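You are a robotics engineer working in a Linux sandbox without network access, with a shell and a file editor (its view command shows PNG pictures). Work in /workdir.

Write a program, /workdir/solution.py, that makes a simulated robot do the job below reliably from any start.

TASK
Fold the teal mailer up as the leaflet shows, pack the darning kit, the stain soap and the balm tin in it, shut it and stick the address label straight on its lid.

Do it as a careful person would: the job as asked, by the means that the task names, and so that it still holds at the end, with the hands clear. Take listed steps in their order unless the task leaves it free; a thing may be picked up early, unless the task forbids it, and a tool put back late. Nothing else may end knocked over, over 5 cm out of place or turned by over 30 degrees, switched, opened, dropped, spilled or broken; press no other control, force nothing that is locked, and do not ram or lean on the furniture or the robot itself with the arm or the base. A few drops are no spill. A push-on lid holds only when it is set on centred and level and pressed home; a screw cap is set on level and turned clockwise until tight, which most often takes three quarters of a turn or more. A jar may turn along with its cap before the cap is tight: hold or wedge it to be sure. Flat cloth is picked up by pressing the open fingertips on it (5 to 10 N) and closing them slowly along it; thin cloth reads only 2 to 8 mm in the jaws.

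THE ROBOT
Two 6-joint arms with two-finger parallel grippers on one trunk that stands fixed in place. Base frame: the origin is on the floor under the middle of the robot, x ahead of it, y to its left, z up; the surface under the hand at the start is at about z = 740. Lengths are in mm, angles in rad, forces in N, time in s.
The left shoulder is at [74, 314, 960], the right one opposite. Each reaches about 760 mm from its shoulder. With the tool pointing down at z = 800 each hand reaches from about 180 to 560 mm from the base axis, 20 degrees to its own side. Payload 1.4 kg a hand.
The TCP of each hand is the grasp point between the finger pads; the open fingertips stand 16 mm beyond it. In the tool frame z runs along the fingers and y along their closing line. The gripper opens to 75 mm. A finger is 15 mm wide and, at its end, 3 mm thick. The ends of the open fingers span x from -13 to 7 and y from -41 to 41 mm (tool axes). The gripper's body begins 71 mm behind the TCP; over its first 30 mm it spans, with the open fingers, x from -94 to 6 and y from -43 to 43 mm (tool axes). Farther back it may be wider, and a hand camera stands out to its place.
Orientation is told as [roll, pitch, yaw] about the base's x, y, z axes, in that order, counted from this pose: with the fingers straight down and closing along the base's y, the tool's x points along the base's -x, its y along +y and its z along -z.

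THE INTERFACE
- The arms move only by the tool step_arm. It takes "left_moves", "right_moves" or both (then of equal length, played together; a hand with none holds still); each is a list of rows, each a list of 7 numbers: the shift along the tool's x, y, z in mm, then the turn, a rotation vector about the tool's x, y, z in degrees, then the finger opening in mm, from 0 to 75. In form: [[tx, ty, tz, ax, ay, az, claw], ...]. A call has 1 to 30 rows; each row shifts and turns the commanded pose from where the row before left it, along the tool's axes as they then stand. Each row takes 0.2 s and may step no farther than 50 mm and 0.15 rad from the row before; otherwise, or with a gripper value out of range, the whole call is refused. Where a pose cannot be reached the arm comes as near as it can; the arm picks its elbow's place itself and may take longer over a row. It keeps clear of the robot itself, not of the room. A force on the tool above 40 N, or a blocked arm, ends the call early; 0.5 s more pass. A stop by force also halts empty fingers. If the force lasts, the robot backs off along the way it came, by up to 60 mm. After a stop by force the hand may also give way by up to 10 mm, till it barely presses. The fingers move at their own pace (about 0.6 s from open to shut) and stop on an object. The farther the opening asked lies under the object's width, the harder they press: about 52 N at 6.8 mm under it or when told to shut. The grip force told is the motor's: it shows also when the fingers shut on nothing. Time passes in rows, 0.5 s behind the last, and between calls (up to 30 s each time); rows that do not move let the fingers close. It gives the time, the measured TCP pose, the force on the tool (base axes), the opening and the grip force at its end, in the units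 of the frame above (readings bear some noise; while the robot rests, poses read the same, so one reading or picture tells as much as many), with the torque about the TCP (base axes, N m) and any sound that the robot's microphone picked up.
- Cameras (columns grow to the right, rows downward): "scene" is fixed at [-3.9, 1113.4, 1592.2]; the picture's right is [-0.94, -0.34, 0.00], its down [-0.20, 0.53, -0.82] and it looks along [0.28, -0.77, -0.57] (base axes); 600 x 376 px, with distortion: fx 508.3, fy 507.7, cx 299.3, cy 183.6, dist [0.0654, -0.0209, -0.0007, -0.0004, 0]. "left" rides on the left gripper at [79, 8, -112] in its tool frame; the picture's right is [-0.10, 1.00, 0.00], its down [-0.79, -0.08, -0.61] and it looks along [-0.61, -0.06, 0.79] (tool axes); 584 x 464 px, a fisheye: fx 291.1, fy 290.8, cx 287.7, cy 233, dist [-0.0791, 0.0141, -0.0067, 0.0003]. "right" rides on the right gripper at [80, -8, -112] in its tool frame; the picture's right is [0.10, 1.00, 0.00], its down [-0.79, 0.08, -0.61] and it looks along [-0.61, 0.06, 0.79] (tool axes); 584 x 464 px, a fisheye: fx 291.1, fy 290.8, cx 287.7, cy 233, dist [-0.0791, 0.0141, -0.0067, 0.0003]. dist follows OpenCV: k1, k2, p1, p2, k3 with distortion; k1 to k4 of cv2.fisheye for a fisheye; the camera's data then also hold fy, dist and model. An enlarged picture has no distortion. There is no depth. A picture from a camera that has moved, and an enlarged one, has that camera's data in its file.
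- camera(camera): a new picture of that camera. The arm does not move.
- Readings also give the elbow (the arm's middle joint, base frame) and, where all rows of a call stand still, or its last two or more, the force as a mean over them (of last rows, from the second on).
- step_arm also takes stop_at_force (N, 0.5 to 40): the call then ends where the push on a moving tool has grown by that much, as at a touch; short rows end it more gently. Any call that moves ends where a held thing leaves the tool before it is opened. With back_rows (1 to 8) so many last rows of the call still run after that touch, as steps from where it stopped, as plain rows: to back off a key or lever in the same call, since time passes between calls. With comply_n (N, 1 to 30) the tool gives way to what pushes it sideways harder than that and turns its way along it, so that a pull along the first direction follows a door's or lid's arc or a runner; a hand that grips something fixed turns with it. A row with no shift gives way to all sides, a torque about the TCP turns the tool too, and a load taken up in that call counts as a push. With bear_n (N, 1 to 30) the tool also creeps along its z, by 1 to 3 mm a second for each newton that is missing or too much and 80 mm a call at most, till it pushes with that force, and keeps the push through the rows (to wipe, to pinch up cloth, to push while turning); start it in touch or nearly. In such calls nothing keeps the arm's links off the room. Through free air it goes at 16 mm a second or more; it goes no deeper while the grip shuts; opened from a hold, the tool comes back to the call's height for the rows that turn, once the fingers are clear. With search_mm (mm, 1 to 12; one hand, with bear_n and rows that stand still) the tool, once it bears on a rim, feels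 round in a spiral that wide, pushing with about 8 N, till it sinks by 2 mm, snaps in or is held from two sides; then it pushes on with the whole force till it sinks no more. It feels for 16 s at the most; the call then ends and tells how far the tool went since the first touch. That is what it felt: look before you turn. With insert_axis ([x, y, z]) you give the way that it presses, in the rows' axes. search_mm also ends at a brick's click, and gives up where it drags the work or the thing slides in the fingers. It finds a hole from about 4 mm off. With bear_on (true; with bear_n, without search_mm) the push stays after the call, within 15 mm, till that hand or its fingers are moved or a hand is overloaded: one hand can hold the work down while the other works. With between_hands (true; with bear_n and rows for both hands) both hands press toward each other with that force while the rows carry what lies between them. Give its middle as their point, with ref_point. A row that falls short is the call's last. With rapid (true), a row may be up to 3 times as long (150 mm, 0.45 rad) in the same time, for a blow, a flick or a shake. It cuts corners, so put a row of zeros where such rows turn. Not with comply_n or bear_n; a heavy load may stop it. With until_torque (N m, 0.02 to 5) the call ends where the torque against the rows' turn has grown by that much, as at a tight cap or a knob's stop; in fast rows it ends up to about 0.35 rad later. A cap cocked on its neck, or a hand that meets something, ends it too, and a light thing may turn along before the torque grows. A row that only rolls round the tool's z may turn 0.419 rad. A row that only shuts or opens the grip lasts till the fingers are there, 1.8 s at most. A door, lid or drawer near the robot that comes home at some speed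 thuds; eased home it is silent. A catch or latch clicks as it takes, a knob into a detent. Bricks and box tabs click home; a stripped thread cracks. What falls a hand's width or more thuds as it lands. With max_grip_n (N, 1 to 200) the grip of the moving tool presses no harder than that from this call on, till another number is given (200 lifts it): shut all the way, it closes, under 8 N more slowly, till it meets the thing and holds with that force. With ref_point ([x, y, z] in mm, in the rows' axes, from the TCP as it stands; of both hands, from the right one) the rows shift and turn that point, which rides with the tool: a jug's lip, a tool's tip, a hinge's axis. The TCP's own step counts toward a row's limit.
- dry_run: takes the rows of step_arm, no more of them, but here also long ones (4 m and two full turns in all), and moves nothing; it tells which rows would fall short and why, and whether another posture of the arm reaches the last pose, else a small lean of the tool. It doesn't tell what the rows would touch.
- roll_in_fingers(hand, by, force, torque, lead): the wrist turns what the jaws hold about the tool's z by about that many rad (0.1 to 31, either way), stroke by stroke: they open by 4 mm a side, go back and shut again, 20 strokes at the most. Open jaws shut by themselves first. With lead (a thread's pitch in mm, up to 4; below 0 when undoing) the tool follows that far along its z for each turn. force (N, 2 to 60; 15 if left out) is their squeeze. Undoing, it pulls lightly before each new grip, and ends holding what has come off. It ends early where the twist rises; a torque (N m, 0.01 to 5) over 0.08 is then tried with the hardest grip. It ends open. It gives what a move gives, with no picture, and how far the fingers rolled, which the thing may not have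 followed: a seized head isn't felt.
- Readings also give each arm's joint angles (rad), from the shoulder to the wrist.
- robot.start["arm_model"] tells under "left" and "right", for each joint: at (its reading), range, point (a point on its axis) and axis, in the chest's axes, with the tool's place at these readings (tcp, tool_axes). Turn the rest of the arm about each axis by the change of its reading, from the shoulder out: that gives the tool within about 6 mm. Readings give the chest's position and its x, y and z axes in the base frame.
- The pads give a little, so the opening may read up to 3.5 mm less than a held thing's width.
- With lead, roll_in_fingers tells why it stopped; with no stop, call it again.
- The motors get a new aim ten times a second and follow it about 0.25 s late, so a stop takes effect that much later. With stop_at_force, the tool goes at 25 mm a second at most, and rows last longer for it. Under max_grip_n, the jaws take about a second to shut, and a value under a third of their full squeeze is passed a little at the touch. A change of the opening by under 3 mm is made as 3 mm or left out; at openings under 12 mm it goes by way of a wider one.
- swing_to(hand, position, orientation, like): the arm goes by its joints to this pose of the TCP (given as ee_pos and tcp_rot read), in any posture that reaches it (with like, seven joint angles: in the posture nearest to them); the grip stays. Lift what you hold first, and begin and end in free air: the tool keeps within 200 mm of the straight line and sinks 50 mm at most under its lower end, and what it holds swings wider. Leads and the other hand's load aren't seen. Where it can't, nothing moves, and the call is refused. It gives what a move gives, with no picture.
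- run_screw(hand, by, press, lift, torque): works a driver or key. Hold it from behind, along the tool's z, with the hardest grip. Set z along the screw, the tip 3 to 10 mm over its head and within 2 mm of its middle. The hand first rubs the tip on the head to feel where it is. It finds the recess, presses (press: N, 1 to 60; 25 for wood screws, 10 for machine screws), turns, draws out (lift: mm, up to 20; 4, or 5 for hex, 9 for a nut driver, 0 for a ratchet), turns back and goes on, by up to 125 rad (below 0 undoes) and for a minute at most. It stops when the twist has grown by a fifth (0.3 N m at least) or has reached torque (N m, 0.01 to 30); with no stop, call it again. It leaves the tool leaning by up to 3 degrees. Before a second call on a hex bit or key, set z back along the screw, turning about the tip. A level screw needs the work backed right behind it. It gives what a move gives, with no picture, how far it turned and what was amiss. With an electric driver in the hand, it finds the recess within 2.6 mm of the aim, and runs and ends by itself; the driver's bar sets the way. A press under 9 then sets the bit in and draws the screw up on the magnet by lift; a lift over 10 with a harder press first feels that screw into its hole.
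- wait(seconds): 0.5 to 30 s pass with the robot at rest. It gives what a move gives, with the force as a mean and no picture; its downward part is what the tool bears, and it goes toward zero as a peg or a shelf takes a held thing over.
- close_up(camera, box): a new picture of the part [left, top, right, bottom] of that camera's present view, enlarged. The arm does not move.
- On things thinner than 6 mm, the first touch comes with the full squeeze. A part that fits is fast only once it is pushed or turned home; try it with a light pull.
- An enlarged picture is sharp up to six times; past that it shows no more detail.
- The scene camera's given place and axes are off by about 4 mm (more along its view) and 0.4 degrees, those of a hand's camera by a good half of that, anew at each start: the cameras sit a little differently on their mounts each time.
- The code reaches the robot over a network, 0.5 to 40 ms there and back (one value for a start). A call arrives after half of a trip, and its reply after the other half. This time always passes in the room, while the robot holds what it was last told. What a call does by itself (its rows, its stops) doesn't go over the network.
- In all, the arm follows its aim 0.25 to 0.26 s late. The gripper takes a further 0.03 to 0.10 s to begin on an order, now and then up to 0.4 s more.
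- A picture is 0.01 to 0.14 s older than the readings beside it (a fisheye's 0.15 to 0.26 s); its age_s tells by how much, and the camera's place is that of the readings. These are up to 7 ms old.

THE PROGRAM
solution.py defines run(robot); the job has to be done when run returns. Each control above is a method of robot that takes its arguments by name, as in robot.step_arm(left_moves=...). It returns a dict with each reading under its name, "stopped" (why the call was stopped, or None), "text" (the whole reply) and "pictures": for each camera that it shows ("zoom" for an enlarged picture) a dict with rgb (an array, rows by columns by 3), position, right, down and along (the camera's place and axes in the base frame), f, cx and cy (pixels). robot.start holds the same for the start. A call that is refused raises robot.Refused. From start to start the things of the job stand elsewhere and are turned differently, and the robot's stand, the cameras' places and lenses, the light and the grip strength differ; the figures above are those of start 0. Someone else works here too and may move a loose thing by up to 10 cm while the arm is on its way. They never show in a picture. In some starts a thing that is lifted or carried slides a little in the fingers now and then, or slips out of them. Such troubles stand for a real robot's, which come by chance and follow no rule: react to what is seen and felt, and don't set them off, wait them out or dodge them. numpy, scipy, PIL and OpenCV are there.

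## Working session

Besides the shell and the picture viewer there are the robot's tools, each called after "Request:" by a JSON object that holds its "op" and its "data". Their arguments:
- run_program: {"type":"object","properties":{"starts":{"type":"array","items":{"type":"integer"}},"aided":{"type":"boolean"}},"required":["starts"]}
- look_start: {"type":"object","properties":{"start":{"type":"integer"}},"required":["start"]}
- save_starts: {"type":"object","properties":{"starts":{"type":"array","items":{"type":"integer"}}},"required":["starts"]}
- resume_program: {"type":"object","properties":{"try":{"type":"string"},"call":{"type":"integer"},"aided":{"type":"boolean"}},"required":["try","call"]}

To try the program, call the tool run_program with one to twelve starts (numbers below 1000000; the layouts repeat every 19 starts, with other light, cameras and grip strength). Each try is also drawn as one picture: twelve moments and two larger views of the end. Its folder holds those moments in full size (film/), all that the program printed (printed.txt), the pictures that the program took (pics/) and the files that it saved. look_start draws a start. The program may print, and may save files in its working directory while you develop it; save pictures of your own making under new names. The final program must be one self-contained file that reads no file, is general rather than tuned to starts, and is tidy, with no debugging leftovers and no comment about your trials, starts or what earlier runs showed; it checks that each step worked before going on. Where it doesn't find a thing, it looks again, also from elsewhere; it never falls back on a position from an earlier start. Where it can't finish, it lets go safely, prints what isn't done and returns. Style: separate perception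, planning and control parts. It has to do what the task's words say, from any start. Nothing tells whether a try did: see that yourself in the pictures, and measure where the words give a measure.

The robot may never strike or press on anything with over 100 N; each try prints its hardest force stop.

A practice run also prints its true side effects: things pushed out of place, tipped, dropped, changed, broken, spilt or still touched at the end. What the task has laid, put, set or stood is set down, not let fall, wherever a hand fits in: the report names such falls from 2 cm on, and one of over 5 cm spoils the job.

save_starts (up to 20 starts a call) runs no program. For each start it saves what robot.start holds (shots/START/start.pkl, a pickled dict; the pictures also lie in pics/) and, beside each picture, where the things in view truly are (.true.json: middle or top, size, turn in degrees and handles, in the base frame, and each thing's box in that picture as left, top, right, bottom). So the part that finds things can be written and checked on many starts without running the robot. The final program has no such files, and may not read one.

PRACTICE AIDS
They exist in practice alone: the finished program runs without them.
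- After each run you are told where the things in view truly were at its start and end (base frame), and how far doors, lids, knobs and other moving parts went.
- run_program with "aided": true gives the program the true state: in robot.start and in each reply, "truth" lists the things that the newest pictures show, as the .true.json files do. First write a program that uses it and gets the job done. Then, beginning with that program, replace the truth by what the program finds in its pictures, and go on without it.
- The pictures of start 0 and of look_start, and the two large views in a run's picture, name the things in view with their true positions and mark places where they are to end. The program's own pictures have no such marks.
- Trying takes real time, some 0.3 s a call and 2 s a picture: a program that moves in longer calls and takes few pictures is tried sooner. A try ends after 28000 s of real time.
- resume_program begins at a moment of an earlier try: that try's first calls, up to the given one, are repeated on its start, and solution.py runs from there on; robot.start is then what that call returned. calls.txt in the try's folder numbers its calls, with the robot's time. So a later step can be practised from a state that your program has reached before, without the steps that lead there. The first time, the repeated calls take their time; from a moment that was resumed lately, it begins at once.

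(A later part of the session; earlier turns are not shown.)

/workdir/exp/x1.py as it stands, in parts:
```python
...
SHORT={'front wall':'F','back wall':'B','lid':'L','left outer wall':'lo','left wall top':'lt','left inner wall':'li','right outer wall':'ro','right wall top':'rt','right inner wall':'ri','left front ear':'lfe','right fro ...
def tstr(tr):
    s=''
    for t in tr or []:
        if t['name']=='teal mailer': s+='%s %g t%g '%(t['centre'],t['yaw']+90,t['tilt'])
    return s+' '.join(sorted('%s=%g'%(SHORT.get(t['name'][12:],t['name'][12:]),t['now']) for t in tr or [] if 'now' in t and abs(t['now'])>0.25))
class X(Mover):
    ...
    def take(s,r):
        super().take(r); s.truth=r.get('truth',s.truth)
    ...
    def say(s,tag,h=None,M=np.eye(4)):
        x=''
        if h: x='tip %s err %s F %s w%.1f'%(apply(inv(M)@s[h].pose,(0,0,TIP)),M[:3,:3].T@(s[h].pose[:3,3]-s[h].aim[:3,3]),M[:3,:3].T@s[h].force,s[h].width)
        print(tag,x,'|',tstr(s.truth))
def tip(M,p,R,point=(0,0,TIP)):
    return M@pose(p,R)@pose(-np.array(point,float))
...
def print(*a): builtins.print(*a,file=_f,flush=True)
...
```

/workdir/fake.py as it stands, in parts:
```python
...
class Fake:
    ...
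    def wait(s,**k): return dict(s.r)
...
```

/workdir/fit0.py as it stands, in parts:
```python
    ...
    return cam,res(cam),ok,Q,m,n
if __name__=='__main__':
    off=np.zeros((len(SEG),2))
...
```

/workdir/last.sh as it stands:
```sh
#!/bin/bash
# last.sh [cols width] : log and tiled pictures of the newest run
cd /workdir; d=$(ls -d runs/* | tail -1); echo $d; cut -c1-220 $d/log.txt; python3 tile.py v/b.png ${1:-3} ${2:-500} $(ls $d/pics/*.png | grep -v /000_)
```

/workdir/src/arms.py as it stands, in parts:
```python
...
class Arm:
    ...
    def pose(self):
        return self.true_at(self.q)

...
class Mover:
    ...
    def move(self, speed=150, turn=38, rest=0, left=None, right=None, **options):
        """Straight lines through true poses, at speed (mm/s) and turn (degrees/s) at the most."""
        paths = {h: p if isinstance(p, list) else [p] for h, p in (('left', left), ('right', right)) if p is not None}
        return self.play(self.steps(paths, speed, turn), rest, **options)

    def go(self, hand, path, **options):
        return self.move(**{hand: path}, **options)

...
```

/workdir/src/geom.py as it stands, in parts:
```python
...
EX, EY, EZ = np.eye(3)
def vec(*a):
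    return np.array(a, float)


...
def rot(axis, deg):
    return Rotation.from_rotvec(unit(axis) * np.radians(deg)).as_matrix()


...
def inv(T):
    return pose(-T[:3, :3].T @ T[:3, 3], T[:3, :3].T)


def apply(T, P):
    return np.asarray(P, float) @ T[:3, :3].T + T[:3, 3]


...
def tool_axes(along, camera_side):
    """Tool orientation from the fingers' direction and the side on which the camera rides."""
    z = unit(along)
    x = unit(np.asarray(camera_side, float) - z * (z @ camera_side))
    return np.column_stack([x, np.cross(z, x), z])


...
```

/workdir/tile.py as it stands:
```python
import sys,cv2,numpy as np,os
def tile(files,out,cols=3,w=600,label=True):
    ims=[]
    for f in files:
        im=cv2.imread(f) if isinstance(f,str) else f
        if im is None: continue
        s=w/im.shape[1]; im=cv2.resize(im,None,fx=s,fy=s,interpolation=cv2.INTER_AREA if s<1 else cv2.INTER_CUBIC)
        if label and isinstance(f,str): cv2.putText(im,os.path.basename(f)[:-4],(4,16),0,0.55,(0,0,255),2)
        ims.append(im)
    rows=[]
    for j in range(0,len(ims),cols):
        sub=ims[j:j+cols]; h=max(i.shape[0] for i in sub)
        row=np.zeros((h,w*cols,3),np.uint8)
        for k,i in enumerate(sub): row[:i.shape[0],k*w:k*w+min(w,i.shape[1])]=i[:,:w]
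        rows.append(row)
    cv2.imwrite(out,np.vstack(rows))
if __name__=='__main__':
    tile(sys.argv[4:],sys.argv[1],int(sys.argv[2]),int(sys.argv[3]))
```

Request:
{"op": "resume_program", "data": {"try": "014_start9", "call": 22, "aided": true}}

```text
start 9: the program ran to its end; ended at 141 s after 32 calls; force stops 0; side effects: care parcel is still touched; picture: runs/015_start9/film.png
truly, at the start (base frame, mm): teal mailer middle [436.0, 37.0, 741.0], turned -104.0 degrees; darning kit middle [434.0, 381.0, 748.0], turned -53.0 degrees; teal mailer inside top [440.0, 36.0, 743.0], turned -104.0 degrees; stain soap middle [655.0, 276.0, 748.0], turned -172.0 degrees; balm tin middle [629.0, 367.0, 748.0], turned 85.0 degrees; address label middle [432.0, -355.0, 815.0], turned -90.0 degrees; teal mailer left front ear middle [373.0, 185.0, 741.0], turned to -0.0 degrees (shut 90.0, open 0.0); label feeder middle [470.0, -354.0, 777.0], turned -90.0 degrees; teal mailer left wall top middle [478.0, 207.0, 741.0], turned to 0.0 degrees (shut 90.0, open 0.0); teal mailer left inner wall middle [486.0, 243.0, 741.0], turned to 0.0 degrees (shut 90.0, open 0.0); teal mailer left outer wall middle [469.0, 171.0, 741.0], turned to 0.0 degrees (shut 90.0, open 0.0); teal mailer front wall middle [341.0, 60.0, 741.0], turned to 0.0 degrees (shut 90.0, open 0.0); teal mailer right inner wall middle [385.0, -168.0, 741.0], turned to 0.0 degrees (shut 90.0, open 0.0); teal mailer left back ear middle [560.0, 139.0, 741.0], turned to 0.0 degrees (shut 90.0, open 0.0); teal mailer right wall top middle [394.0, -133.0, 741.0], turned to 0.0 degrees (shut 90.0, open 0.0); teal mailer right front ear middle [311.0, -65.0, 741.0], turned to -0.0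 degrees (shut 90.0, open 0.0)
truly, at the end (base frame, mm): teal mailer middle [391.0, -1.0, 741.0], turned -90.0 degrees; darning kit middle [438.0, 378.0, 748.0], turned -54.0 degrees; teal mailer inside top [395.0, -1.0, 743.0], turned -90.0 degrees; stain soap middle [655.0, 276.0, 748.0], turned -172.0 degrees; balm tin middle [629.0, 367.0, 748.0], turned 85.0 degrees; address label middle [432.0, -355.0, 815.0], turned -90.0 degrees; teal mailer left inner wall middle [391.0, 151.0, 838.0], turned to 1.4 degrees (shut 90.0, open 0.0); teal mailer right outer wall middle [390.0, -138.0, 741.0], turned to 0.0 degrees (shut 90.0, open 0.0); teal mailer left wall top middle [391.0, 136.0, 805.0], turned to 1.4 degrees (shut 90.0, open 0.0); teal mailer right wall top middle [390.0, -176.0, 741.0], turned to 0.0 degrees (shut 90.0, open 0.0); teal mailer left outer wall middle [391.0, 118.0, 772.0], turned to 62.1 degrees (shut 90.0, open 0.0); teal mailer right front ear middle [293.0, -129.0, 742.0], turned to 0.0 degrees (shut 90.0, open 0.0); teal mailer right back ear middle [487.0, -130.0, 742.0], turned to 0.0 degrees (shut 90.0, open 0.0); teal mailer front wall middle [293.0, -1.0, 742.0], turned to 0.0 degrees (shut 90.0, open 0.0); teal mailer back wall middle [489.0, -1.0, 741.0], turned to 0.0 degrees (shut 90.0, open 0.0); teal mailer right inner wall middle [390.0, -213.0, 742.0], turned to -0.0 degrees (shut 90.0, open 0.0)
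truly, parts that move: teal mailer left front ear turns from 90 (shut) to 0 (open) degrees: -0 at the start, -0 to -0 on the way, 0 at the end; teal mailer left wall top turns from 90 (shut) to 0 (open) degrees: 0 at the start, 0 to 8.4 on the way, 1.4 at the end; teal mailer left inner wall turns from 90 (shut) to 0 (open) degrees: 0 at the start, 0 to 7.5 on the way, 1.4 at the end; teal mailer left outer wall turns from 90 (shut) to 0 (open) degrees: 0 at the start, 0 to 124.8 on the way, 62.1 at the end; teal mailer front wall turns from 90 (shut) to 0 (open) degrees: 0 at the start, 0 to 0 on the way, 0 at the end; teal mailer right inner wall turns from 90 (shut) to 0 (open) degrees: 0 at the start, 0 to 0 on the way, -0 at the end; teal mailer left back ear turns from 90 (shut) to 0 (open) degrees: 0 at the start, 0 to 0 on the way, 0 at the end; teal mailer right wall top turns from 90 (shut) to 0 (open) degrees: 0 at the start, 0 to 0 on the way, 0 at the end
```

```bash
cd /workdir && ./last.sh 5 320
```

```text
runs/015_start9
under tip [ -1.5 223.2   8.8] err [-1.6  1.2 -3.2] F [-0.5  0.9  0.3] w0.0 | [390.0, -2.0, 741.0] 0 t0 li=0.5 lo=14.4
70 tip [ -0.  146.2  88.3] err [-0.3  5.1 -4.2] F [-1.   0.  -0.2] w0.0 | [390.0, -2.0, 741.0] 0 t0 li=5 lo=60.9 lt=6
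  rel tip [  0.1 221.5  41.4] err [-0.2 -0.3  2.4] F [-1.9 -1.  -0.2] w0.0 | [390.0, -2.0, 741.0] 0 t0 li=1.3 lo=26.9 lt=1.3
     3s  | [390.0, -2.0, 741.0] 0 t0 li=1.3 lo=26.9 lt=1.3
70 tip [ -0.9 144.6  88. ] err [-1.1  4.6 -4.5] F [ 1.5  1.9 -1.3] w0.0 | [390.0, -1.0, 741.0] 0 t0 li=2.8 lo=62.6 lt=3.2
held  | [390.0, -1.0, 741.0] 0 t0 li=2.8 lo=62.9 lt=3.2
  rel tip [  0.  222.   41.5] err [-0.2  0.1  2.5] F [-2.2 -1.4  0.4] w0.0 | [390.0, -1.0, 741.0] 0 t0 li=1.3 lo=33.5 lt=1.3
     3s  | [390.0, -1.0, 741.0] 0 t0 li=1.3 lo=33.5 lt=1.3
70 tip [ -0.4 145.4  90. ] err [-0.5  4.3 -2.6] F [ 2.1  1.9 -1.2] w0.0 | [390.0, -1.0, 741.0] 0 t0 li=1.9 lo=63.2 lt=2.3
  rel tip [  0.7 220.2  41.8] err [ 0.4 -1.6  2.8] F [-1.5 -0.9  0.7] w0.0 | [390.0, -1.0, 741.0] 0 t0 li=1.3 lo=33.6 lt=1.3
     3s  | [390.0, -1.0, 741.0] 0 t0 li=1.3 lo=33.6 lt=1.3
70 tip [ -1.4 145.6  89.6] err [-1.6  4.5 -2.9] F [ 2.2  1.4 -1.6] w0.0 | [390.0, -1.0, 741.0] 0 t0 li=1.8 lo=63 lt=2.3
  rel tip [ -0.9 220.6  40.5] err [-1.2 -1.2  1.5] F [-2.1 -1.2  0.6] w0.0 | [390.0, -1.0, 741.0] 0 t0 li=1.3 lo=33.6 lt=1.3
     3s  | [390.0, -1.0, 741.0] 0 t0 li=1.3 lo=33.6 lt=1.3
100 tip [-1.9 94.7 98.3] err [-1.1  5.1 -0.9] F [ 1.6  1.  -0.2] w0.0 | [391.0, -1.0, 741.0] 0 t0 li=1.9 lo=93.4 lt=2.6
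  rel tip [ -1.3 213.   60.9] err [-1.5 -0.3  1.8] F [-1.9 -1.3  0.1] w0.0 | [391.0, -1.0, 741.0] 0 t0 li=1.4 lo=44.2 lt=1.3
     3s  | [391.0, -1.0, 741.0] 0 t0 li=1.4 lo=44.2 lt=1.3
100 tip [-0.  93.5 99.7] err [-0.2  4.   0.5] F [ 0.8  1.5 -0.5] w0.0 | [391.0, -1.0, 741.0] 0 t0 li=1.4 lo=94.2 lt=2.1
held  | [391.0, -1.0, 741.0] 0 t0 li=1.4 lo=94.4 lt=2.1
  rel tip [ -1.1 212.4  61.1] err [-1.3 -0.9  2.1] F [-1.2 -0.9 -0.1] w0.0 | [391.0, -1.0, 741.0] 0 t0 li=1.4 lo=52.7 lt=1.4
     3s  | [391.0, -1.0, 741.0] 0 t0 li=1.4 lo=52.7 lt=1.4
130 tip [-1.  43.6 83.3] err [-1.1  1.8  4.1] F [0.  1.7 0.5] w0.0 | [391.0, -1.0, 741.0] 0 t0 li=1.4 lo=124.8 lt=2.1
  rel tip [ -0.8 201.3  78.3] err [-0.9 -0.1  1. ] F [ 0.1 -0.7 -0.7] w0.0 | [391.0, -1.0, 741.0] 0 t0 li=1.4 lo=62.1 lt=1.4
     3s  | [391.0, -1.0, 741.0] 0 t0 li=1.4 lo=62.1 lt=1.4
```

```bash
cd /workdir
cat >> exp/x1.py <<'EOF'
def ang(x,n):
    r=[t['now'] for t in x.truth if 'now' in t and SHORT.get(t['name'][12:],t['name'][12:])==n]
    return r[0] if r else np.nan
def sind(a): return np.sin(np.radians(a))
def cosd(a): return np.cos(np.radians(a))
EOF
cat > solution.py <<'EOF'
import sys; sys.path.insert(0,'/workdir/exp')
from x1 import *
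def run(robot):
    x=X(robot); M=x.M(); BOX=[180,150,440,376]
    RR=tool_axes((0.3,.2,-1),(-1,0,0)); RL=tool_axes((0.3,-.2,-1),(-1,0,0))
    x['left'].opening=0; x['right'].opening=0
    def both(M,z,X=84,Y=170,**k): x.move(right=tip(M,(X,-Y,z),RR),left=tip(M,(X,Y,z),RL),**k)
    both(M,90);both(M,15,rest=1);both(M,-3,rest=1,speed=40);both(M,-3,70,163,speed=40)
    G=pose((385,0,740)); both(G,-3,68,162,speed=60,turn=15,rest=2); x.say('drag','left',G)
    both(G,40,80,170)
    M=x.M()
    RH=tool_axes((0,.7,-1),(-1,0,0))
    x.go('right',[tip(M,(0,-60,40),RH),tip(M,(0,-60,15),RH)]); x.go('right',tip(M,(0,-65,-28),RH),speed=60)
    def h():
        a,b,c=ang(x,'lo'),ang(x,'lt'),ang(x,'li'); return 68*sind(a)+7*sind(a+b)+64.6*sind(a+b+c)
    V=[('closed',t,d) for t,d in((-10,15),(0,15),(10,15),(20,15),(35,15),(50,15),(10,8),(10,28))]+[('pad',t,d) for t,d in((6,15),(12,15),(25,15),(45,15),(12,28))]+[('edge',0,15),('edge',5,15)]
    for kind,t,d in V:
        M=x.M()
        R=rot(EX,-t)@tool_axes((0,0,-1),(0,-1,0) if kind=='edge' else (-1,0,0))
        s=np.sign(R[:,1]@vec(0,1,1e-3))
        x['left'].opening=75 if kind=='pad' else 0
        P={'closed':(0,-3*s,16),'pad':(0,37.5*s,16),'edge':(7,0,16)}[kind]
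        z0={'closed':6*sind(max(t,0)),'pad':3*sind(t),'edge':13*sind(t)}[kind]
        def at(Y,z): return tip(M,(0,Y,z+z0),R,P)
        def now(): return apply(inv(x.M())@x['left'].pose,P)[1:]
        x.go('left',at(262,30),rest=1); x.go('left',at(256,8)); x.go('left',at(256,-5),speed=50)
        x.go('left',at(242.6-d,-3),speed=50,rest=1); s='%s t%d d%d in %s F %s h%.1f'%(kind,t,d,now(),x['left'].force[1:],h())
        x.go('left',at(242.6-d,12),speed=50); s+=' | %s h%.1f'%(now(),h())
        x.go('left',at(241-d,24),speed=50,rest=1); s+=' | %s h%.1f'%(now(),h())
        x.go('left',at(262,30)); print(s,'| rest %.1f'%h(),x.M()[:2,3])
EOF
python3 fake.py
```

```text
ok 113 calls 119 s
```

Request:
{"op": "run_program", "data": {"starts": [9], "aided": true}}

```text
start 9: the program ran to its end; ended at 123 s after 113 calls; force stops 0; side effects: care parcel is still touched; picture: runs/016_start9/film.png
truly, at the start (base frame, mm): teal mailer middle [436.0, 37.0, 741.0], turned -104.0 degrees; darning kit middle [434.0, 381.0, 748.0], turned -53.0 degrees; teal mailer inside top [440.0, 36.0, 743.0], turned -104.0 degrees; stain soap middle [655.0, 276.0, 748.0], turned -172.0 degrees; balm tin middle [629.0, 367.0, 748.0], turned 85.0 degrees; address label middle [432.0, -355.0, 815.0], turned -90.0 degrees; teal mailer left front ear middle [373.0, 185.0, 741.0], turned to -0.0 degrees (shut 90.0, open 0.0); label feeder middle [470.0, -354.0, 777.0], turned -90.0 degrees; teal mailer left wall top middle [478.0, 207.0, 741.0], turned to 0.0 degrees (shut 90.0, open 0.0); teal mailer left inner wall middle [486.0, 243.0, 741.0], turned to 0.0 degrees (shut 90.0, open 0.0); teal mailer left outer wall middle [469.0, 171.0, 741.0], turned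 to 0.0 degrees (shut 90.0, open 0.0); teal mailer front wall middle [341.0, 60.0, 741.0], turned to 0.0 degrees (shut 90.0, open 0.0); teal mailer right inner wall middle [385.0, -168.0, 741.0], turned to 0.0 degrees (shut 90.0, open 0.0); teal mailer left back ear middle [560.0, 139.0, 741.0], turned to 0.0 degrees (shut 90.0, open 0.0); teal mailer right wall top middle [394.0, -133.0, 741.0], turned to 0.0 degrees (shut 90.0, open 0.0); teal mailer right front ear middle [311.0, -65.0, 741.0], turned to -0.0 degrees (shut 90.0, open 0.0)
truly, at the end (base frame, mm): teal mailer middle [388.0, 13.0, 741.0], turned -91.0 degrees; darning kit middle [434.0, 381.0, 748.0], turned -53.0 degrees; teal mailer inside top [392.0, 13.0, 743.0], turned -91.0 degrees; stain soap middle [655.0, 276.0, 748.0], turned -172.0 degrees; balm tin middle [629.0, 367.0, 748.0], turned 85.0 degrees; address label middle [432.0, -355.0, 815.0], turned -90.0 degrees; teal mailer right outer wall middle [387.0, -124.0, 742.0], turned to 0.0 degrees (shut 90.0, open 0.0); teal mailer left inner wall middle [391.0, 225.0, 742.0], turned to 0.7 degrees (shut 90.0, open 0.0); teal mailer right wall top middle [386.0, -162.0, 742.0], turned to 0.0 degrees (shut 90.0, open 0.0); teal mailer left wall top middle [390.0, 188.0, 742.0], turned to 0.5 degrees (shut 90.0, open 0.0); teal mailer right back ear middle [484.0, -117.0, 742.0], turned to 0.0 degrees (shut 90.0, open 0.0); teal mailer right front ear middle [290.0, -114.0, 742.0], turned to 0.0 degrees (shut 90.0, open 0.0); teal mailer front wall middle [291.0, 14.0, 742.0], turned to 0.0 degrees (shut 90.0, open 0.0); teal mailer back wall middle [487.0, 12.0, 741.0], turned to 0.0 degrees (shut 90.0, open 0.0); teal mailer left outer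 wall middle [390.0, 151.0, 742.0], turned to 0.0 degrees (shut 90.0, open 0.0); teal mailer right inner wall middle [386.0, -198.0, 742.0], turned to -0.0 degrees (shut 90.0, open 0.0)
truly, parts that move: teal mailer left front ear turns from 90 (shut) to 0 (open) degrees: -0 at the start, -0 to -0 on the way, -0 at the end; teal mailer left wall top turns from 90 (shut) to 0 (open) degrees: 0 at the start, 0 to 5.4 on the way, 0.5 at the end; teal mailer left inner wall turns from 90 (shut) to 0 (open) degrees: 0 at the start, 0 to 5.1 on the way, 0.7 at the end; teal mailer left outer wall turns from 90 (shut) to 0 (open) degrees: 0 at the start, 0 to 5.8 on the way, 0 at the end; teal mailer front wall turns from 90 (shut) to 0 (open) degrees: 0 at the start, 0 to 0 on the way, 0 at the end; teal mailer right inner wall turns from 90 (shut) to 0 (open) degrees: 0 at the start, 0 to 0 on the way, -0 at the end; teal mailer left back ear turns from 90 (shut) to 0 (open) degrees: 0 at the start, 0 to 0 on the way, 0 at the end; teal mailer right wall top turns from 90 (shut) to 0 (open) degrees: 0 at the start, 0 to 0 on the way, 0 at the end
```

```bash
cd /workdir && cat $(ls -d runs/* | tail -1)/log.txt
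```

```text
drag tip [ 80.1 165.6   2.4] err [11.3  3.6  5.1] F [ 3.9 -0.2  0.6] w0.0 | [391.0, 8.0, 742.0] -1 t0 
closed t-10 d15 in [241.2  -0.6] F [3.7 1.4] h0.0 | [240.7   9.3] h9.4 | [238.7  22.6] h22.6 | rest 1.3 [387.  11.]
closed t0 d15 in [239.8  -0.4] F [2.9 1. ] h1.2 | [239.4   7.4] h8.7 | [237.5  20.8] h22.0 | rest 1.4 [388.  12.]
closed t10 d15 in [239.1   0.4] F [3.3 1.9] h1.4 | [238.8   7.8] h8.5 | [237.5  20.1] h20.7 | rest 1.7 [388.  12.]
closed t20 d15 in [239.3   1.3] F [3.1 3. ] h1.7 | [238.8  10.8] h10.2 | [237.6  21.1] h20.7 | rest 1.7 [388.  12.]
closed t35 d15 in [239.4   3.2] F [4.9 3.1] h1.5 | [239.2   9.7] h7.5 | [232.2  23.2] h1.8 | rest 1.8 [388.  12.]
closed t50 d15 in [239.7   4.4] F [6.8 2.8] h1.8 | [232.5  11.2] h1.1 | [228.6  24.1] h1.1 | rest 1.1 [388.  12.]
closed t10 d8 in [239.    0.7] F [1.2 0.3] h1.1 | [238.7   9.9] h9.8 | [237.7  20.7] h20.5 | rest 1.9 [388.  13.]
closed t10 d28 in [239.5   0.2] F [5.1 3.5] h1.5 | [238.9   7.6] h8.5 | [237.4  20.1] h20.8 | rest 1.1 [388.  13.]
pad t6 d15 in [240.1  -0.3] F [2.2 2.1] h1.1 | [239.9   7.9] h9.0 | [238.6  20.1] h20.9 | rest 1.7 [388.  13.]
pad t12 d15 in [239.9  -0.2] F [4.6 1.8] h1.7 | [239.9   7.7] h8.7 | [238.4  19.8] h20.8 | rest 1.7 [388.  13.]
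pad t25 d15 in [240.1   1.2] F [3.2 2.6] h1.5 | [239.9   8. ] h8.0 | [238.6  20.1] h20.2 | rest 1.7 [388.  13.]
pad t45 d15 in [239.9   2.5] F [5.  4.4] h1.5 | [239.8   8.2] h7.1 | [230.5  21.6] h2.3 | rest 2.3 [388.  13.]
pad t12 d28 in [239.5  -0. ] F [5.4 1. ] h2.0 | [239.2   7.1] h8.8 | [237.3  21.3] h23.0 | rest 0.9 [388.  13.]
edge t0 d15 in [240.9   0.3] F [3.6 4.8] h0.2 | [240.6   6.3] h6.3 | [229.2  19.3] h3.3 | rest 3.3 [388.  13.]
edge t5 d15 in [240.5   0.8] F [5.1 4.6] h3.1 | [240.1   8. ] h9.8 | [238.9  20.2] h22.1 | rest 1.4 [388.  13.]
```

```bash
cd /workdir
python3 - <<'EOF'
s=open('solution.py').read()
i=s.index("    V=[(")
s=s[:i]+'''    R0=tool_axes((0,0,-1),(-1,0,0)); P=(0,-3*np.sign(R0[1,1]),16)
    for top in (20,30,45):
        M=x.M()
        def at(a,r=127,dz=0): return tip(M,(0,103+r*cosd(a),(r+10)*sind(a)+dz),rot(EX,-10+a)@R0,P)
        def now(): return apply(inv(x.M())@x['left'].pose,P)[1:]
        x.go('left',at(0,160,30),rest=1); x.go('left',at(0,153,8)); x.go('left',at(0,153,-5),speed=50); x.go('left',at(0,127,-3),speed=50)
        for a in range(10,top+1,10 if top<45 else 12):
            x.go('left',[at(a-5),at(a)],speed=60); print(a,now(),'h%.1f'%h(),tstr(x.truth))
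        x.go('left',[at(a,160),at(10,170)],rest=2); print('  rest h%.1f'%h(),tstr(x.truth))
        if h()>2.5: break
    # front wall
    M=x.M()
    x.go('right',tip(M,(0,-80,60),RH))
    RL=tool_axes((0,-1,-.8),(-1,0,0)); RF=tool_axes((0,.25,-1),(0,-1,0))
    x.move(left=tip(M,(45,120,120),RL),right=tip(M,(-100,-60,60),RF))
    x.move(left=tip(M,(45,80,20),RL),right=tip(M,(-145,-50,30),RF))
    x.move(left=tip(M,(45,80,-25),RL),right=tip(M,(-145,-50,-15),RF),speed=70)
    M=x.M()
    def arc(a,r=50): return tip(M,(-64-r*cosd(a)-4*sind(a),-50,r*sind(a)-4*cosd(a)),rot(EY,-np.interp(a,[0,60,120],[0,25,20]))@RF)
    x.go('right',tip(M,(-125,-50,-12),RF),speed=60)
    last=10
    for a,w in ((125,0),(125,2),(125,4),(125,8),(125,16),(125,30),(125,30),(125,30),(160,0),(195,0),(195,20)):
        x.go('right',[arc(b,np.interp(b,[10,60],[58,50])) for b in range(last,a+1,5)],speed=120,turn=35); f=ang(x,'F'); last=45
        if w: x.take(robot.wait(seconds=w))
        f2=ang(x,'F')
        x.go('right',[arc(b) for b in range(a,39,-10)],speed=150,rest=1); print(a,w,f,f2,'set',ang(x,'F'),x.M()[:2,3])
    x.pic('scene',BOX)
'''
open('solution.py','w').write(s)
EOF
python3 fake.py
```

```text
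ok 61 calls 130 s
```

Request:
{"op": "run_program", "data": {"starts": [9], "aided": true}}

```text
start 9: the program ran to its end; ended at 277 s after 69 calls; force stops 0; side effects: care parcel is still touched; picture: runs/017_start9/film.png
truly, at the start (base frame, mm): teal mailer middle [436.0, 37.0, 741.0], turned -104.0 degrees; darning kit middle [434.0, 381.0, 748.0], turned -53.0 degrees; teal mailer inside top [440.0, 36.0, 743.0], turned -104.0 degrees; stain soap middle [655.0, 276.0, 748.0], turned -172.0 degrees; balm tin middle [629.0, 367.0, 748.0], turned 85.0 degrees; address label middle [432.0, -355.0, 815.0], turned -90.0 degrees; teal mailer left front ear middle [373.0, 185.0, 741.0], turned to -0.0 degrees (shut 90.0, open 0.0); label feeder middle [470.0, -354.0, 777.0], turned -90.0 degrees; teal mailer left wall top middle [478.0, 207.0, 741.0], turned to 0.0 degrees (shut 90.0, open 0.0); teal mailer left inner wall middle [486.0, 243.0, 741.0], turned to 0.0 degrees (shut 90.0, open 0.0); teal mailer left outer wall middle [469.0, 171.0, 741.0], turned to 0.0 degrees (shut 90.0, open 0.0); teal mailer front wall middle [341.0, 60.0, 741.0], turned to 0.0 degrees (shut 90.0, open 0.0); teal mailer right inner wall middle [385.0, -168.0, 741.0], turned to 0.0 degrees (shut 90.0, open 0.0); teal mailer left back ear middle [560.0, 139.0, 741.0], turned to 0.0 degrees (shut 90.0, open 0.0); teal mailer right wall top middle [394.0, -133.0, 741.0], turned to 0.0 degrees (shut 90.0, open 0.0); teal mailer right front ear middle [311.0, -65.0, 741.0], turned to -0.0 degrees (shut 90.0, open 0.0)
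truly, at the end (base frame, mm): teal mailer middle [393.0, 9.0, 741.0], turned -88.0 degrees; darning kit middle [434.0, 381.0, 748.0], turned -53.0 degrees; teal mailer inside top [397.0, 9.0, 743.0], turned -88.0 degrees; stain soap middle [655.0, 276.0, 748.0], turned -172.0 degrees; balm tin middle [629.0, 367.0, 748.0], turned 85.0 degrees; address label middle [432.0, -355.0, 815.0], turned -90.0 degrees; teal mailer left back ear middle [486.0, 140.0, 742.0], turned to 0.0 degrees (shut 90.0, open 0.0); teal mailer front wall middle [295.0, 6.0, 742.0], turned to 1.2 degrees (shut 90.0, open 0.0); teal mailer left outer wall middle [389.0, 146.0, 741.0], turned to -0.0 degrees (shut 90.0, open 0.0); teal mailer right front ear middle [300.0, -123.0, 742.0], turned to 0.0 degrees (shut 90.0, open 0.0); teal mailer left wall top middle [388.0, 183.0, 742.0], turned to 0.3 degrees (shut 90.0, open 0.0); teal mailer back wall middle [491.0, 12.0, 741.0], turned to 0.0 degrees (shut 90.0, open 0.0); teal mailer left inner wall middle [386.0, 220.0, 742.0], turned to 0.5 degrees (shut 90.0, open 0.0); teal mailer left lid wing middle [585.0, 132.0, 742.0], turned to 0.0 degrees (shut 90.0, open 0.0); teal mailer left front ear middle [292.0, 134.0, 742.0], turned to -0.0 degrees (shut 90.0, open 0.0); teal mailer right outer wall middle [397.0, -129.0, 742.0], turned to -0.0 degrees (shut 90.0, open 0.0)
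truly, parts that move: teal mailer left front ear turns from 90 (shut) to 0 (open) degrees: -0 at the start, -0 to -0 on the way, -0 at the end; teal mailer left wall top turns from 90 (shut) to 0 (open) degrees: 0 at the start, -0.3 to 7.5 on the way, 0.3 at the end; teal mailer left inner wall turns from 90 (shut) to 0 (open) degrees: 0 at the start, 0 to 6.8 on the way, 0.5 at the end; teal mailer left outer wall turns from 90 (shut) to 0 (open) degrees: 0 at the start, 0 to 12.2 on the way, -0 at the end; teal mailer front wall turns from 90 (shut) to 0 (open) degrees: 0 at the start, 0 to 1.3 on the way, 1.2 at the end; teal mailer right inner wall turns from 90 (shut) to 0 (open) degrees: 0 at the start, 0 to 0 on the way, 0 at the end; teal mailer left back ear turns from 90 (shut) to 0 (open) degrees: 0 at the start, 0 to 0 on the way, 0 at the end; teal mailer right wall top turns from 90 (shut) to 0 (open) degrees: 0 at the start, 0 to 0 on the way, 0 at the end
```

```bash
cd /workdir && cat $(ls -d runs/* | tail -1)/log.txt
```

```text
drag tip [ 79.5 165.7   2.1] err [10.7  3.7  4.8] F [3.8 0.5 0.6] w0.0 | [391.0, 8.0, 742.0] 0 t0 
10 [236.6  20.7] h1.7 [388.0, 12.0, 741.0] 0 t0 li=0.8 lt=0.6
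20 [222.1  46.8] h1.7 [388.0, 12.0, 741.0] 0 t0 li=0.8 lt=0.6
  rest h1.7 [388.0, 12.0, 741.0] 0 t0 li=0.8 lt=0.6
10 [238.4  19.8] h20.7 [388.0, 12.0, 741.0] 0 t0 li=2.9 lo=5.5 lt=3.3
20 [232.3  44.8] h45.6 [388.0, 12.0, 741.0] 0 t0 li=6.8 lo=12.2 lt=7.5
30 [213.3  69.1] h0.8 [388.0, 12.0, 741.0] 0 t0 lo=0.5 lt=-0.3
  rest h0.6 [388.0, 12.0, 741.0] 0 t0 lo=0.4 lt=-0.3
10 [238.7  19.4] h18.9 [388.0, 12.0, 741.0] 0 t0 li=2.9 lo=4.8 lt=3.2
22 [222.8  49.9] h0.9 [389.0, 12.0, 741.0] 0 t0 li=0.5 lt=0.3
34 [209.6  77. ] h0.9 [389.0, 12.0, 741.0] 0 t0 li=0.5 lt=0.3
  rest h0.9 [389.0, 12.0, 741.0] 0 t0 li=0.5 lt=0.3
125 0 1.3 1.3 set 1.3 [392.   9.]
125 2 1.3 1.3 set 1.2 [392.   9.]
125 4 1.2 1.2 set 1.2 [392.   9.]
125 8 1.2 1.2 set 1.2 [393.   9.]
125 16 1.2 1.2 set 1.2 [393.   9.]
125 30 1.2 1.2 set 1.2 [393.   9.]
125 30 1.2 1.2 set 1.2 [393.   9.]
125 30 1.2 1.2 set 1.2 [393.   9.]
160 0 1.2 1.2 set 1.2 [393.   9.]
195 0 1.2 1.2 set 1.2 [393.   9.]
195 20 1.2 1.2 set 1.2 [393.   9.]
```

```bash
cd /workdir
python3 - <<'EOF'
import json,glob,numpy as np,sys
sys.path.insert(0,'src')
from geom import *
for n in range(19):
    T={}
    for f in glob.glob(f'shots/{n}/pics/*.true.json'):
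        for t in json.load(open(f))['things']: T[t['name']]=t
    m=T['teal mailer']; M=pose((*m['centre'][:2],740),rot(EZ,m['yaw']+90)); s='%2d M(%3d,%4d,%3d)'%(n,*m['centre'][:2],m['yaw']+90)
    for k,sh in (('label feeder','F'),('darning kit','k'),('stain soap','s'),('balm tin','t')):
        if k in T:
            c=np.array(T[k]['centre']); p=apply(inv(M),c); s+=' %s(%3d,%4d|%4d,%4d)'%(sh,c[0],c[1],p[0],p[1])
    print(s)
EOF
```

```text
 0 M(302,  48,  3) k(521, 262| 229, 202) s(571, 349| 284, 286) t(439, 378| 154, 322)
 1 M(378,  95,  9) k(455, 364| 118, 253) s(536, 467| 214, 342) t(682, 312| 334, 166)
 2 M(359, -86,-20) k(420, 381|-102, 459) s(612, 243| 125, 395) t(288, 271|-188, 311)
 3 M(234, -29,-12) k(418, 192| 134, 254) s(255, 275| -42, 301) t(379, 354|  62, 404)
 4 M(416,  38, 23) k(591, 381| 295, 247) s(446, 438| 183, 356) t(291, 355|   8, 340)
 5 M(240, -27, -4) k(262, 427|  -9, 454) s(458, 244| 198, 285) t(577, 145| 324, 195)
 6 M(407,  39,-19) F(496,-443| 241,-426) k(587, 355|  67, 357) s(350, 295|-137, 223) t(472, 412| -59, 373)
 7 M(406,  30, 20) k(538, 412| 254, 313) s(440, 423| 166, 357) t(676, 329| 355, 188)
 8 M(375,  11,-17) k(364, 318|-100, 290) s(547, 312|  76, 338) t(652, 316| 175, 372)
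 9 M(436,  37,-14) F(470,-354| 127,-371) k(434, 381| -85, 333) s(655, 276| 154, 284) t(629, 367| 107, 366)
10 M(355,-101, 13) k(457, 308| 191, 375) s(355, 352| 101, 441) t(520, 210| 230, 265)
11 M(428, -69, 14) k(644, 237| 283, 244) s(404, 330|  73, 392) t(552, 347| 220, 373)
12 M(419, -77, 21) F(531,-419| -18,-359) k(585, 331| 301, 321) s(426, 310| 145, 358) t(607, 203| 275, 194)
13 M(304, -39,-15) k(235, 346|-166, 354) s(244, 216|-123, 230) t(462, 290|  67, 358)
14 M(366,-116, 28) k(303, 264| 122, 365) s(410, 381| 272, 418) t(480, 233| 264, 254)
15 M(394, -38,  9) F(391,-430| -64,-386) k(384, 327|  47, 362) s(509, 183| 148, 200) t(555, 292| 210, 300)
16 M(356, 133,-19) k(411, 521| -74, 384) s(674, 274| 254, 236) t(299, 516|-178, 343)
17 M(261,  33, 25) k(353, 478| 271, 364) s(351, 321| 203, 222) t(426, 351| 283, 218)
18 M(269,   0,-15) k(356, 402| -20, 410) s(291, 297| -55, 292) t(416, 283|  68, 311)
```

```bash
cd /workdir && cat > lay.py <<'EOF'
import json,glob,numpy as np,sys,cv2
sys.path.insert(0,'src')
from geom import *
H=[(-131,0),(-129,100),(-127,133),(-113,159),(-66,159),(-64,103),(-64,171),(-58,243),(58,243),(64,171),(64,103),(66,159),(113,159),(127,133),(130,96),(150,125),(186,150),(228,150),(248,92),(296,87),(316,67),(316,0)]
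OUT=np.array([(a,b,0) for a,b in H]+[(a,-b,0) for a,b in H[::-1]],float)
def layout(n):
    T={}
    for f in glob.glob(f'shots/{n}/pics/*.true.json'):
        for t in json.load(open(f))['things']: T[t['name']]=t
    return T
if __name__=='__main__':
  tiles=[]
  for n in range(19):
    T=layout(n); m=T['teal mailer']; M=pose((*m['centre'][:2],740),rot(EZ,m['yaw']+90))
    im=np.full((225,310,3),255,np.uint8); px=lambda P:np.int32(np.c_[155-P[:,1]/4,215-P[:,0]/4])
    cv2.fillPoly(im,[px(apply(M,OUT))],(150,150,0))
    def rect(c,yaw,a,b,col,off=(0,0)):
        P=np.array([(a,b,0),(-a,b,0),(-a,-b,0),(a,-b,0)])/2+(*off,0); cv2.fillPoly(im,[px(apply(pose(c,rot(EZ,yaw)),P))],col)
    for k,a,b,col in(('darning kit',75,48,(180,100,255)),('stain soap',70,40,(0,200,220)),('balm tin',48,48,(0,60,120))):
        rect(T[k]['centre'],T[k]['yaw'],a,b,col)
    if 'address label' in T:
        l=T['address label']; rect(l['centre'],l['yaw'],120,118,(60,60,60),(0,38)); rect(l['centre'],l['yaw'],60,90,(200,200,200))
    for y in(300,-300): cv2.circle(im,tuple(px(np.array([[60,y,0]]))[0].tolist()),8,(0,0,0),-1)
    cv2.rectangle(im,(0,0),(309,224),(0,0,0)); cv2.putText(im,str(n),(4,16),0,.5,(0,0,255),2); tiles.append(im)
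  tiles.append(tiles[0]*0)
  cv2.imwrite('v/a.png',np.vstack([np.hstack(tiles[i:i+5]) for i in range(0,20,5)]))
EOF
python3 lay.py
```

```text
(no output)
```

View /workdir/v/a.png

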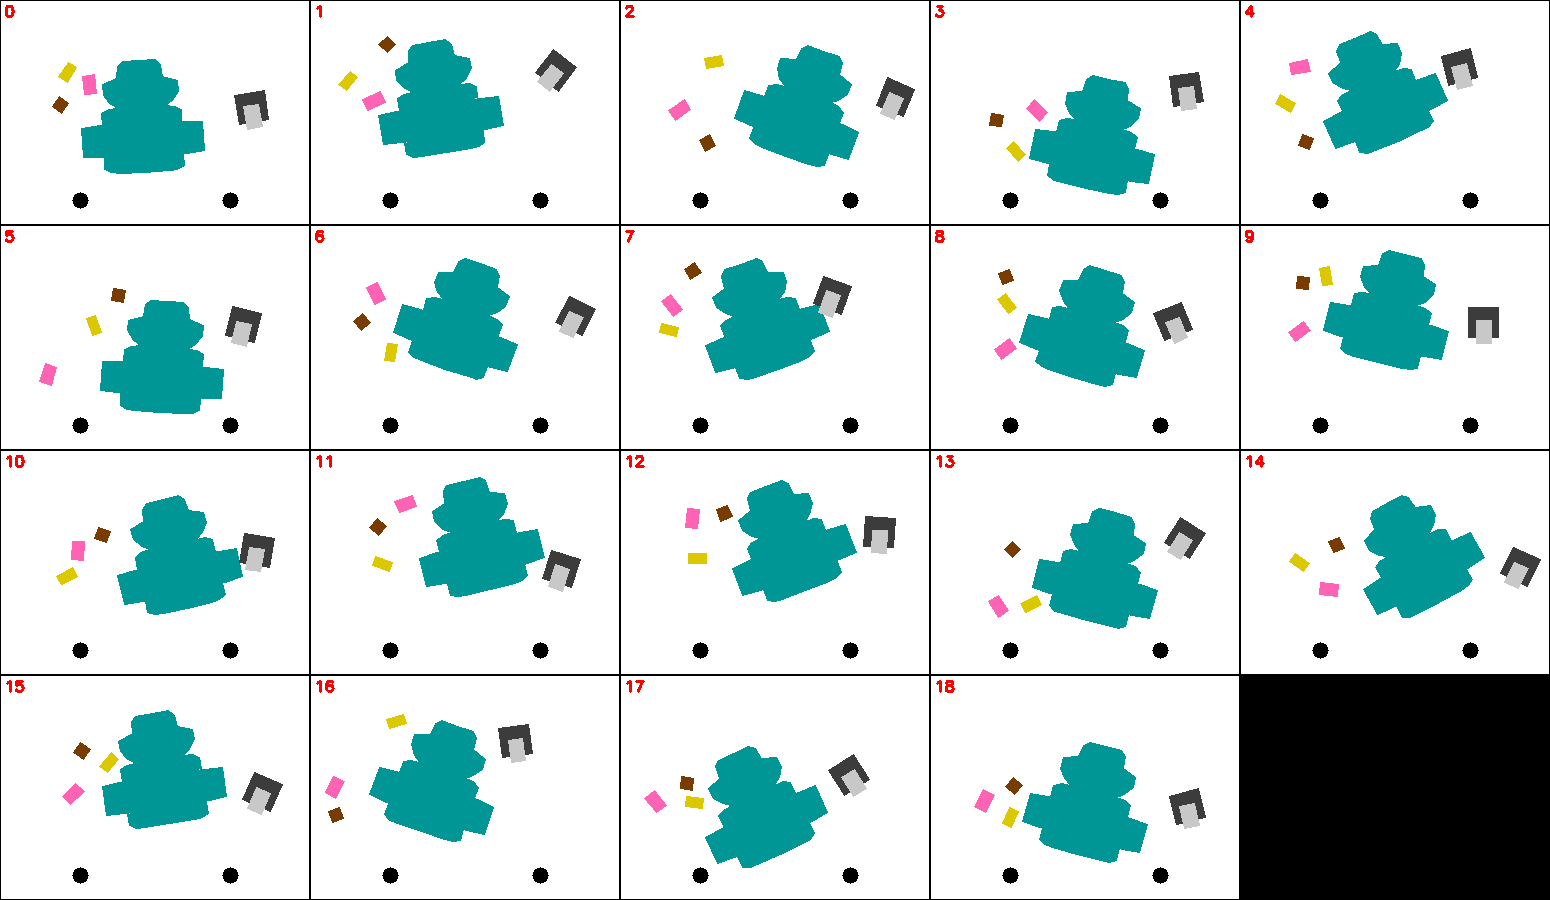

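```bash
cd /workdir
python3 - <<'EOF'
s=open('solution.py').read()
i=s.index("    R0=tool_axes((0,0,-1),(-1,0,0))")
s=s[:i]+'''    R0=tool_axes((0,0,-1),(-1,0,0)); P=(0,37.5*np.sign(R0[1,1]),16); x['left'].opening=75
    def now(): return apply(inv(x.M())@x['left'].pose,P)[1:]
    for tw,d,t2 in ((0,15,58),(25,15,58),(25,25,65),(0,25,65),(35,20,58),(25,20,50)):
        M=x.M()
        def at(Y,z,t,tw=0): return tip(M,(0,Y,z),rot(EX,-t)@rot(EY,-tw)@R0,P)
        x.go('left',at(240,30,5)); x.go('left',at(235,0,5)); x.go('left',at(240,30,5))
        x.go('left',at(262,30,12),rest=1); x.go('left',at(256,8,12)); x.go('left',at(256,-5,12),speed=50); s='tw%d d%d t%d h0 %.1f'%(tw,d,t2,h())
        x.go('left',at(241-d,-3,12),speed=50)
        x.go('left',at(241-d,22,12),speed=50); s+=' | %s h%.1f'%(now(),h())
        x.go('left',at(241-d,24,12,tw),speed=50); s+=' | %s h%.1f'%(now(),h())
        x.go('left',at(241-d,24,t2,tw),speed=50); s+=' | %s h%.1f'%(now(),h())
        x.go('left',at(215-d/2,14,t2,0),speed=50); s+=' | in %s h%.1f'%(now(),h())
        x.go('left',at(225,25,t2,0),speed=50); s+=' | up %s h%.1f'%(now(),h())
        x.go('left',[at(262,25,t2),at(262,40,12)]); print(s,x.M()[:2,3])
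    x.pic('scene',BOX)
'''
open('solution.py','w').write(s)
EOF
python3 fake.py
```

```text
ok 87 calls 101 s
```

Request:
{"op": "run_program", "data": {"starts": [9], "aided": true}}

```text
start 9: the program ran to its end; ended at 104 s after 87 calls; force stops 0; side effects: care parcel is still touched; picture: runs/018_start9/film.png
truly, at the start (base frame, mm): teal mailer middle [436.0, 37.0, 741.0], turned -104.0 degrees; darning kit middle [434.0, 381.0, 748.0], turned -53.0 degrees; teal mailer inside top [440.0, 36.0, 743.0], turned -104.0 degrees; stain soap middle [655.0, 276.0, 748.0], turned -172.0 degrees; balm tin middle [629.0, 367.0, 748.0], turned 85.0 degrees; address label middle [432.0, -355.0, 815.0], turned -90.0 degrees; teal mailer left front ear middle [373.0, 185.0, 741.0], turned to -0.0 degrees (shut 90.0, open 0.0); label feeder middle [470.0, -354.0, 777.0], turned -90.0 degrees; teal mailer left wall top middle [478.0, 207.0, 741.0], turned to 0.0 degrees (shut 90.0, open 0.0); teal mailer left inner wall middle [486.0, 243.0, 741.0], turned to 0.0 degrees (shut 90.0, open 0.0); teal mailer left outer wall middle [469.0, 171.0, 741.0], turned to 0.0 degrees (shut 90.0, open 0.0); teal mailer front wall middle [341.0, 60.0, 741.0], turned to 0.0 degrees (shut 90.0, open 0.0); teal mailer right inner wall middle [385.0, -168.0, 741.0], turned to 0.0 degrees (shut 90.0, open 0.0); teal mailer left back ear middle [560.0, 139.0, 741.0], turned to 0.0 degrees (shut 90.0, open 0.0); teal mailer right wall top middle [394.0, -133.0, 741.0], turned to 0.0 degrees (shut 90.0, open 0.0); teal mailer right front ear middle [311.0, -65.0, 741.0], turned to -0.0 degrees (shut 90.0, open 0.0)
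truly, at the end (base frame, mm): teal mailer middle [396.0, 11.0, 741.0], turned -94.0 degrees; darning kit middle [434.0, 381.0, 748.0], turned -53.0 degrees; teal mailer inside top [400.0, 10.0, 743.0], turned -94.0 degrees; stain soap middle [655.0, 276.0, 748.0], turned -172.0 degrees; balm tin middle [629.0, 367.0, 748.0], turned 85.0 degrees; address label middle [432.0, -355.0, 815.0], turned -90.0 degrees; teal mailer left inner wall middle [412.0, 222.0, 742.0], turned to 0.6 degrees (shut 90.0, open 0.0); teal mailer right outer wall middle [385.0, -126.0, 742.0], turned to 0.0 degrees (shut 90.0, open 0.0); teal mailer left wall top middle [409.0, 185.0, 742.0], turned to 0.4 degrees (shut 90.0, open 0.0); teal mailer right wall top middle [382.0, -164.0, 742.0], turned to 0.0 degrees (shut 90.0, open 0.0); teal mailer right back ear middle [482.0, -125.0, 742.0], turned to 0.0 degrees (shut 90.0, open 0.0); teal mailer left outer wall middle [406.0, 148.0, 741.0], turned to -0.0 degrees (shut 90.0, open 0.0); teal mailer right front ear middle [289.0, -110.0, 742.0], turned to 0.0 degrees (shut 90.0, open 0.0); teal mailer back wall middle [494.0, 3.0, 742.0], turned to 0.0 degrees (shut 90.0, open 0.0); teal mailer front wall middle [298.0, 18.0, 742.0], turned to 0.0 degrees (shut 90.0, open 0.0); teal mailer right inner wall middle [380.0, -200.0, 742.0], turned to -0.0 degrees (shut 90.0, open 0.0)
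truly, parts that move: teal mailer left front ear turns from 90 (shut) to 0 (open) degrees: -0 at the start, -0 to -0 on the way, 0 at the end; teal mailer left wall top turns from 90 (shut) to 0 (open) degrees: 0 at the start, 0 to 5 on the way, 0.4 at the end; teal mailer left inner wall turns from 90 (shut) to 0 (open) degrees: 0 at the start, 0 to 4.5 on the way, 0.6 at the end; teal mailer left outer wall turns from 90 (shut) to 0 (open) degrees: 0 at the start, 0 to 8.6 on the way, -0 at the end; teal mailer front wall turns from 90 (shut) to 0 (open) degrees: 0 at the start, 0 to 0 on the way, 0 at the end; teal mailer right inner wall turns from 90 (shut) to 0 (open) degrees: 0 at the start, 0 to 0 on the way, -0 at the end; teal mailer left back ear turns from 90 (shut) to 0 (open) degrees: 0 at the start, 0 to 0 on the way, 0 at the end; teal mailer right wall top turns from 90 (shut) to 0 (open) degrees: 0 at the start, 0 to 0 on the way, 0 at the end
```

```bash
cd /workdir && cat $(ls -d runs/* | tail -1)/log.txt
```

```text
drag tip [ 80.8 165.7   2.1] err [12.   3.7  4.8] F [ 3.2 -0.2  0.3] w0.0 | [392.0, 8.0, 742.0] -1 t0 
tw0 d15 t58 h0 0.0 | [239.6  16.9] h16.2 | [239.2  19.3] h18.3 | [225.6  24.1] h1.9 | in [209.3  15. ] h1.9 | up [223.7  24.2] h1.9 [387.  11.]
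tw25 d15 t58 h0 0.0 | [239.4  18.5] h17.7 | [239.2  23.1] h19.2 | [228.3  23.5] h2.3 | in [207.4  15.3] h2.0 | up [222.5  23.8] h2.0 [388.  12.]
tw25 d25 t65 h0 0.0 | [239.1  18.3] h17.9 | [239.2  22.2] h18.4 | [239.4  14.8] h3.2 | in [206.6  15.5] h2.9 | up [226.5  26.1] h2.9 [391.  11.]
tw0 d25 t65 h0 0.0 | [238.3  18.8] h18.4 | [238.4  20.8] h20.2 | [216.9  23.5] h1.5 | in [205.9  15.1] h1.5 | up [225.3  26.4] h1.5 [391.  11.]
tw35 d20 t58 h0 0.0 | [238.8  17. ] h16.5 | [239.4  21.5] h16.2 | [242.4  17.2] h11.7 | in [206.8  15.6] h2.0 | up [225.8  26.5] h2.0 [394.  10.]
tw25 d20 t50 h0 0.7 | [239.5  17.4] h17.6 | [239.6  22.1] h19.7 | [227.   20.9] h29.8 | in [215.7  11. ] h28.8 | up [225.6  21. ] h31.3 [396.  11.]
```

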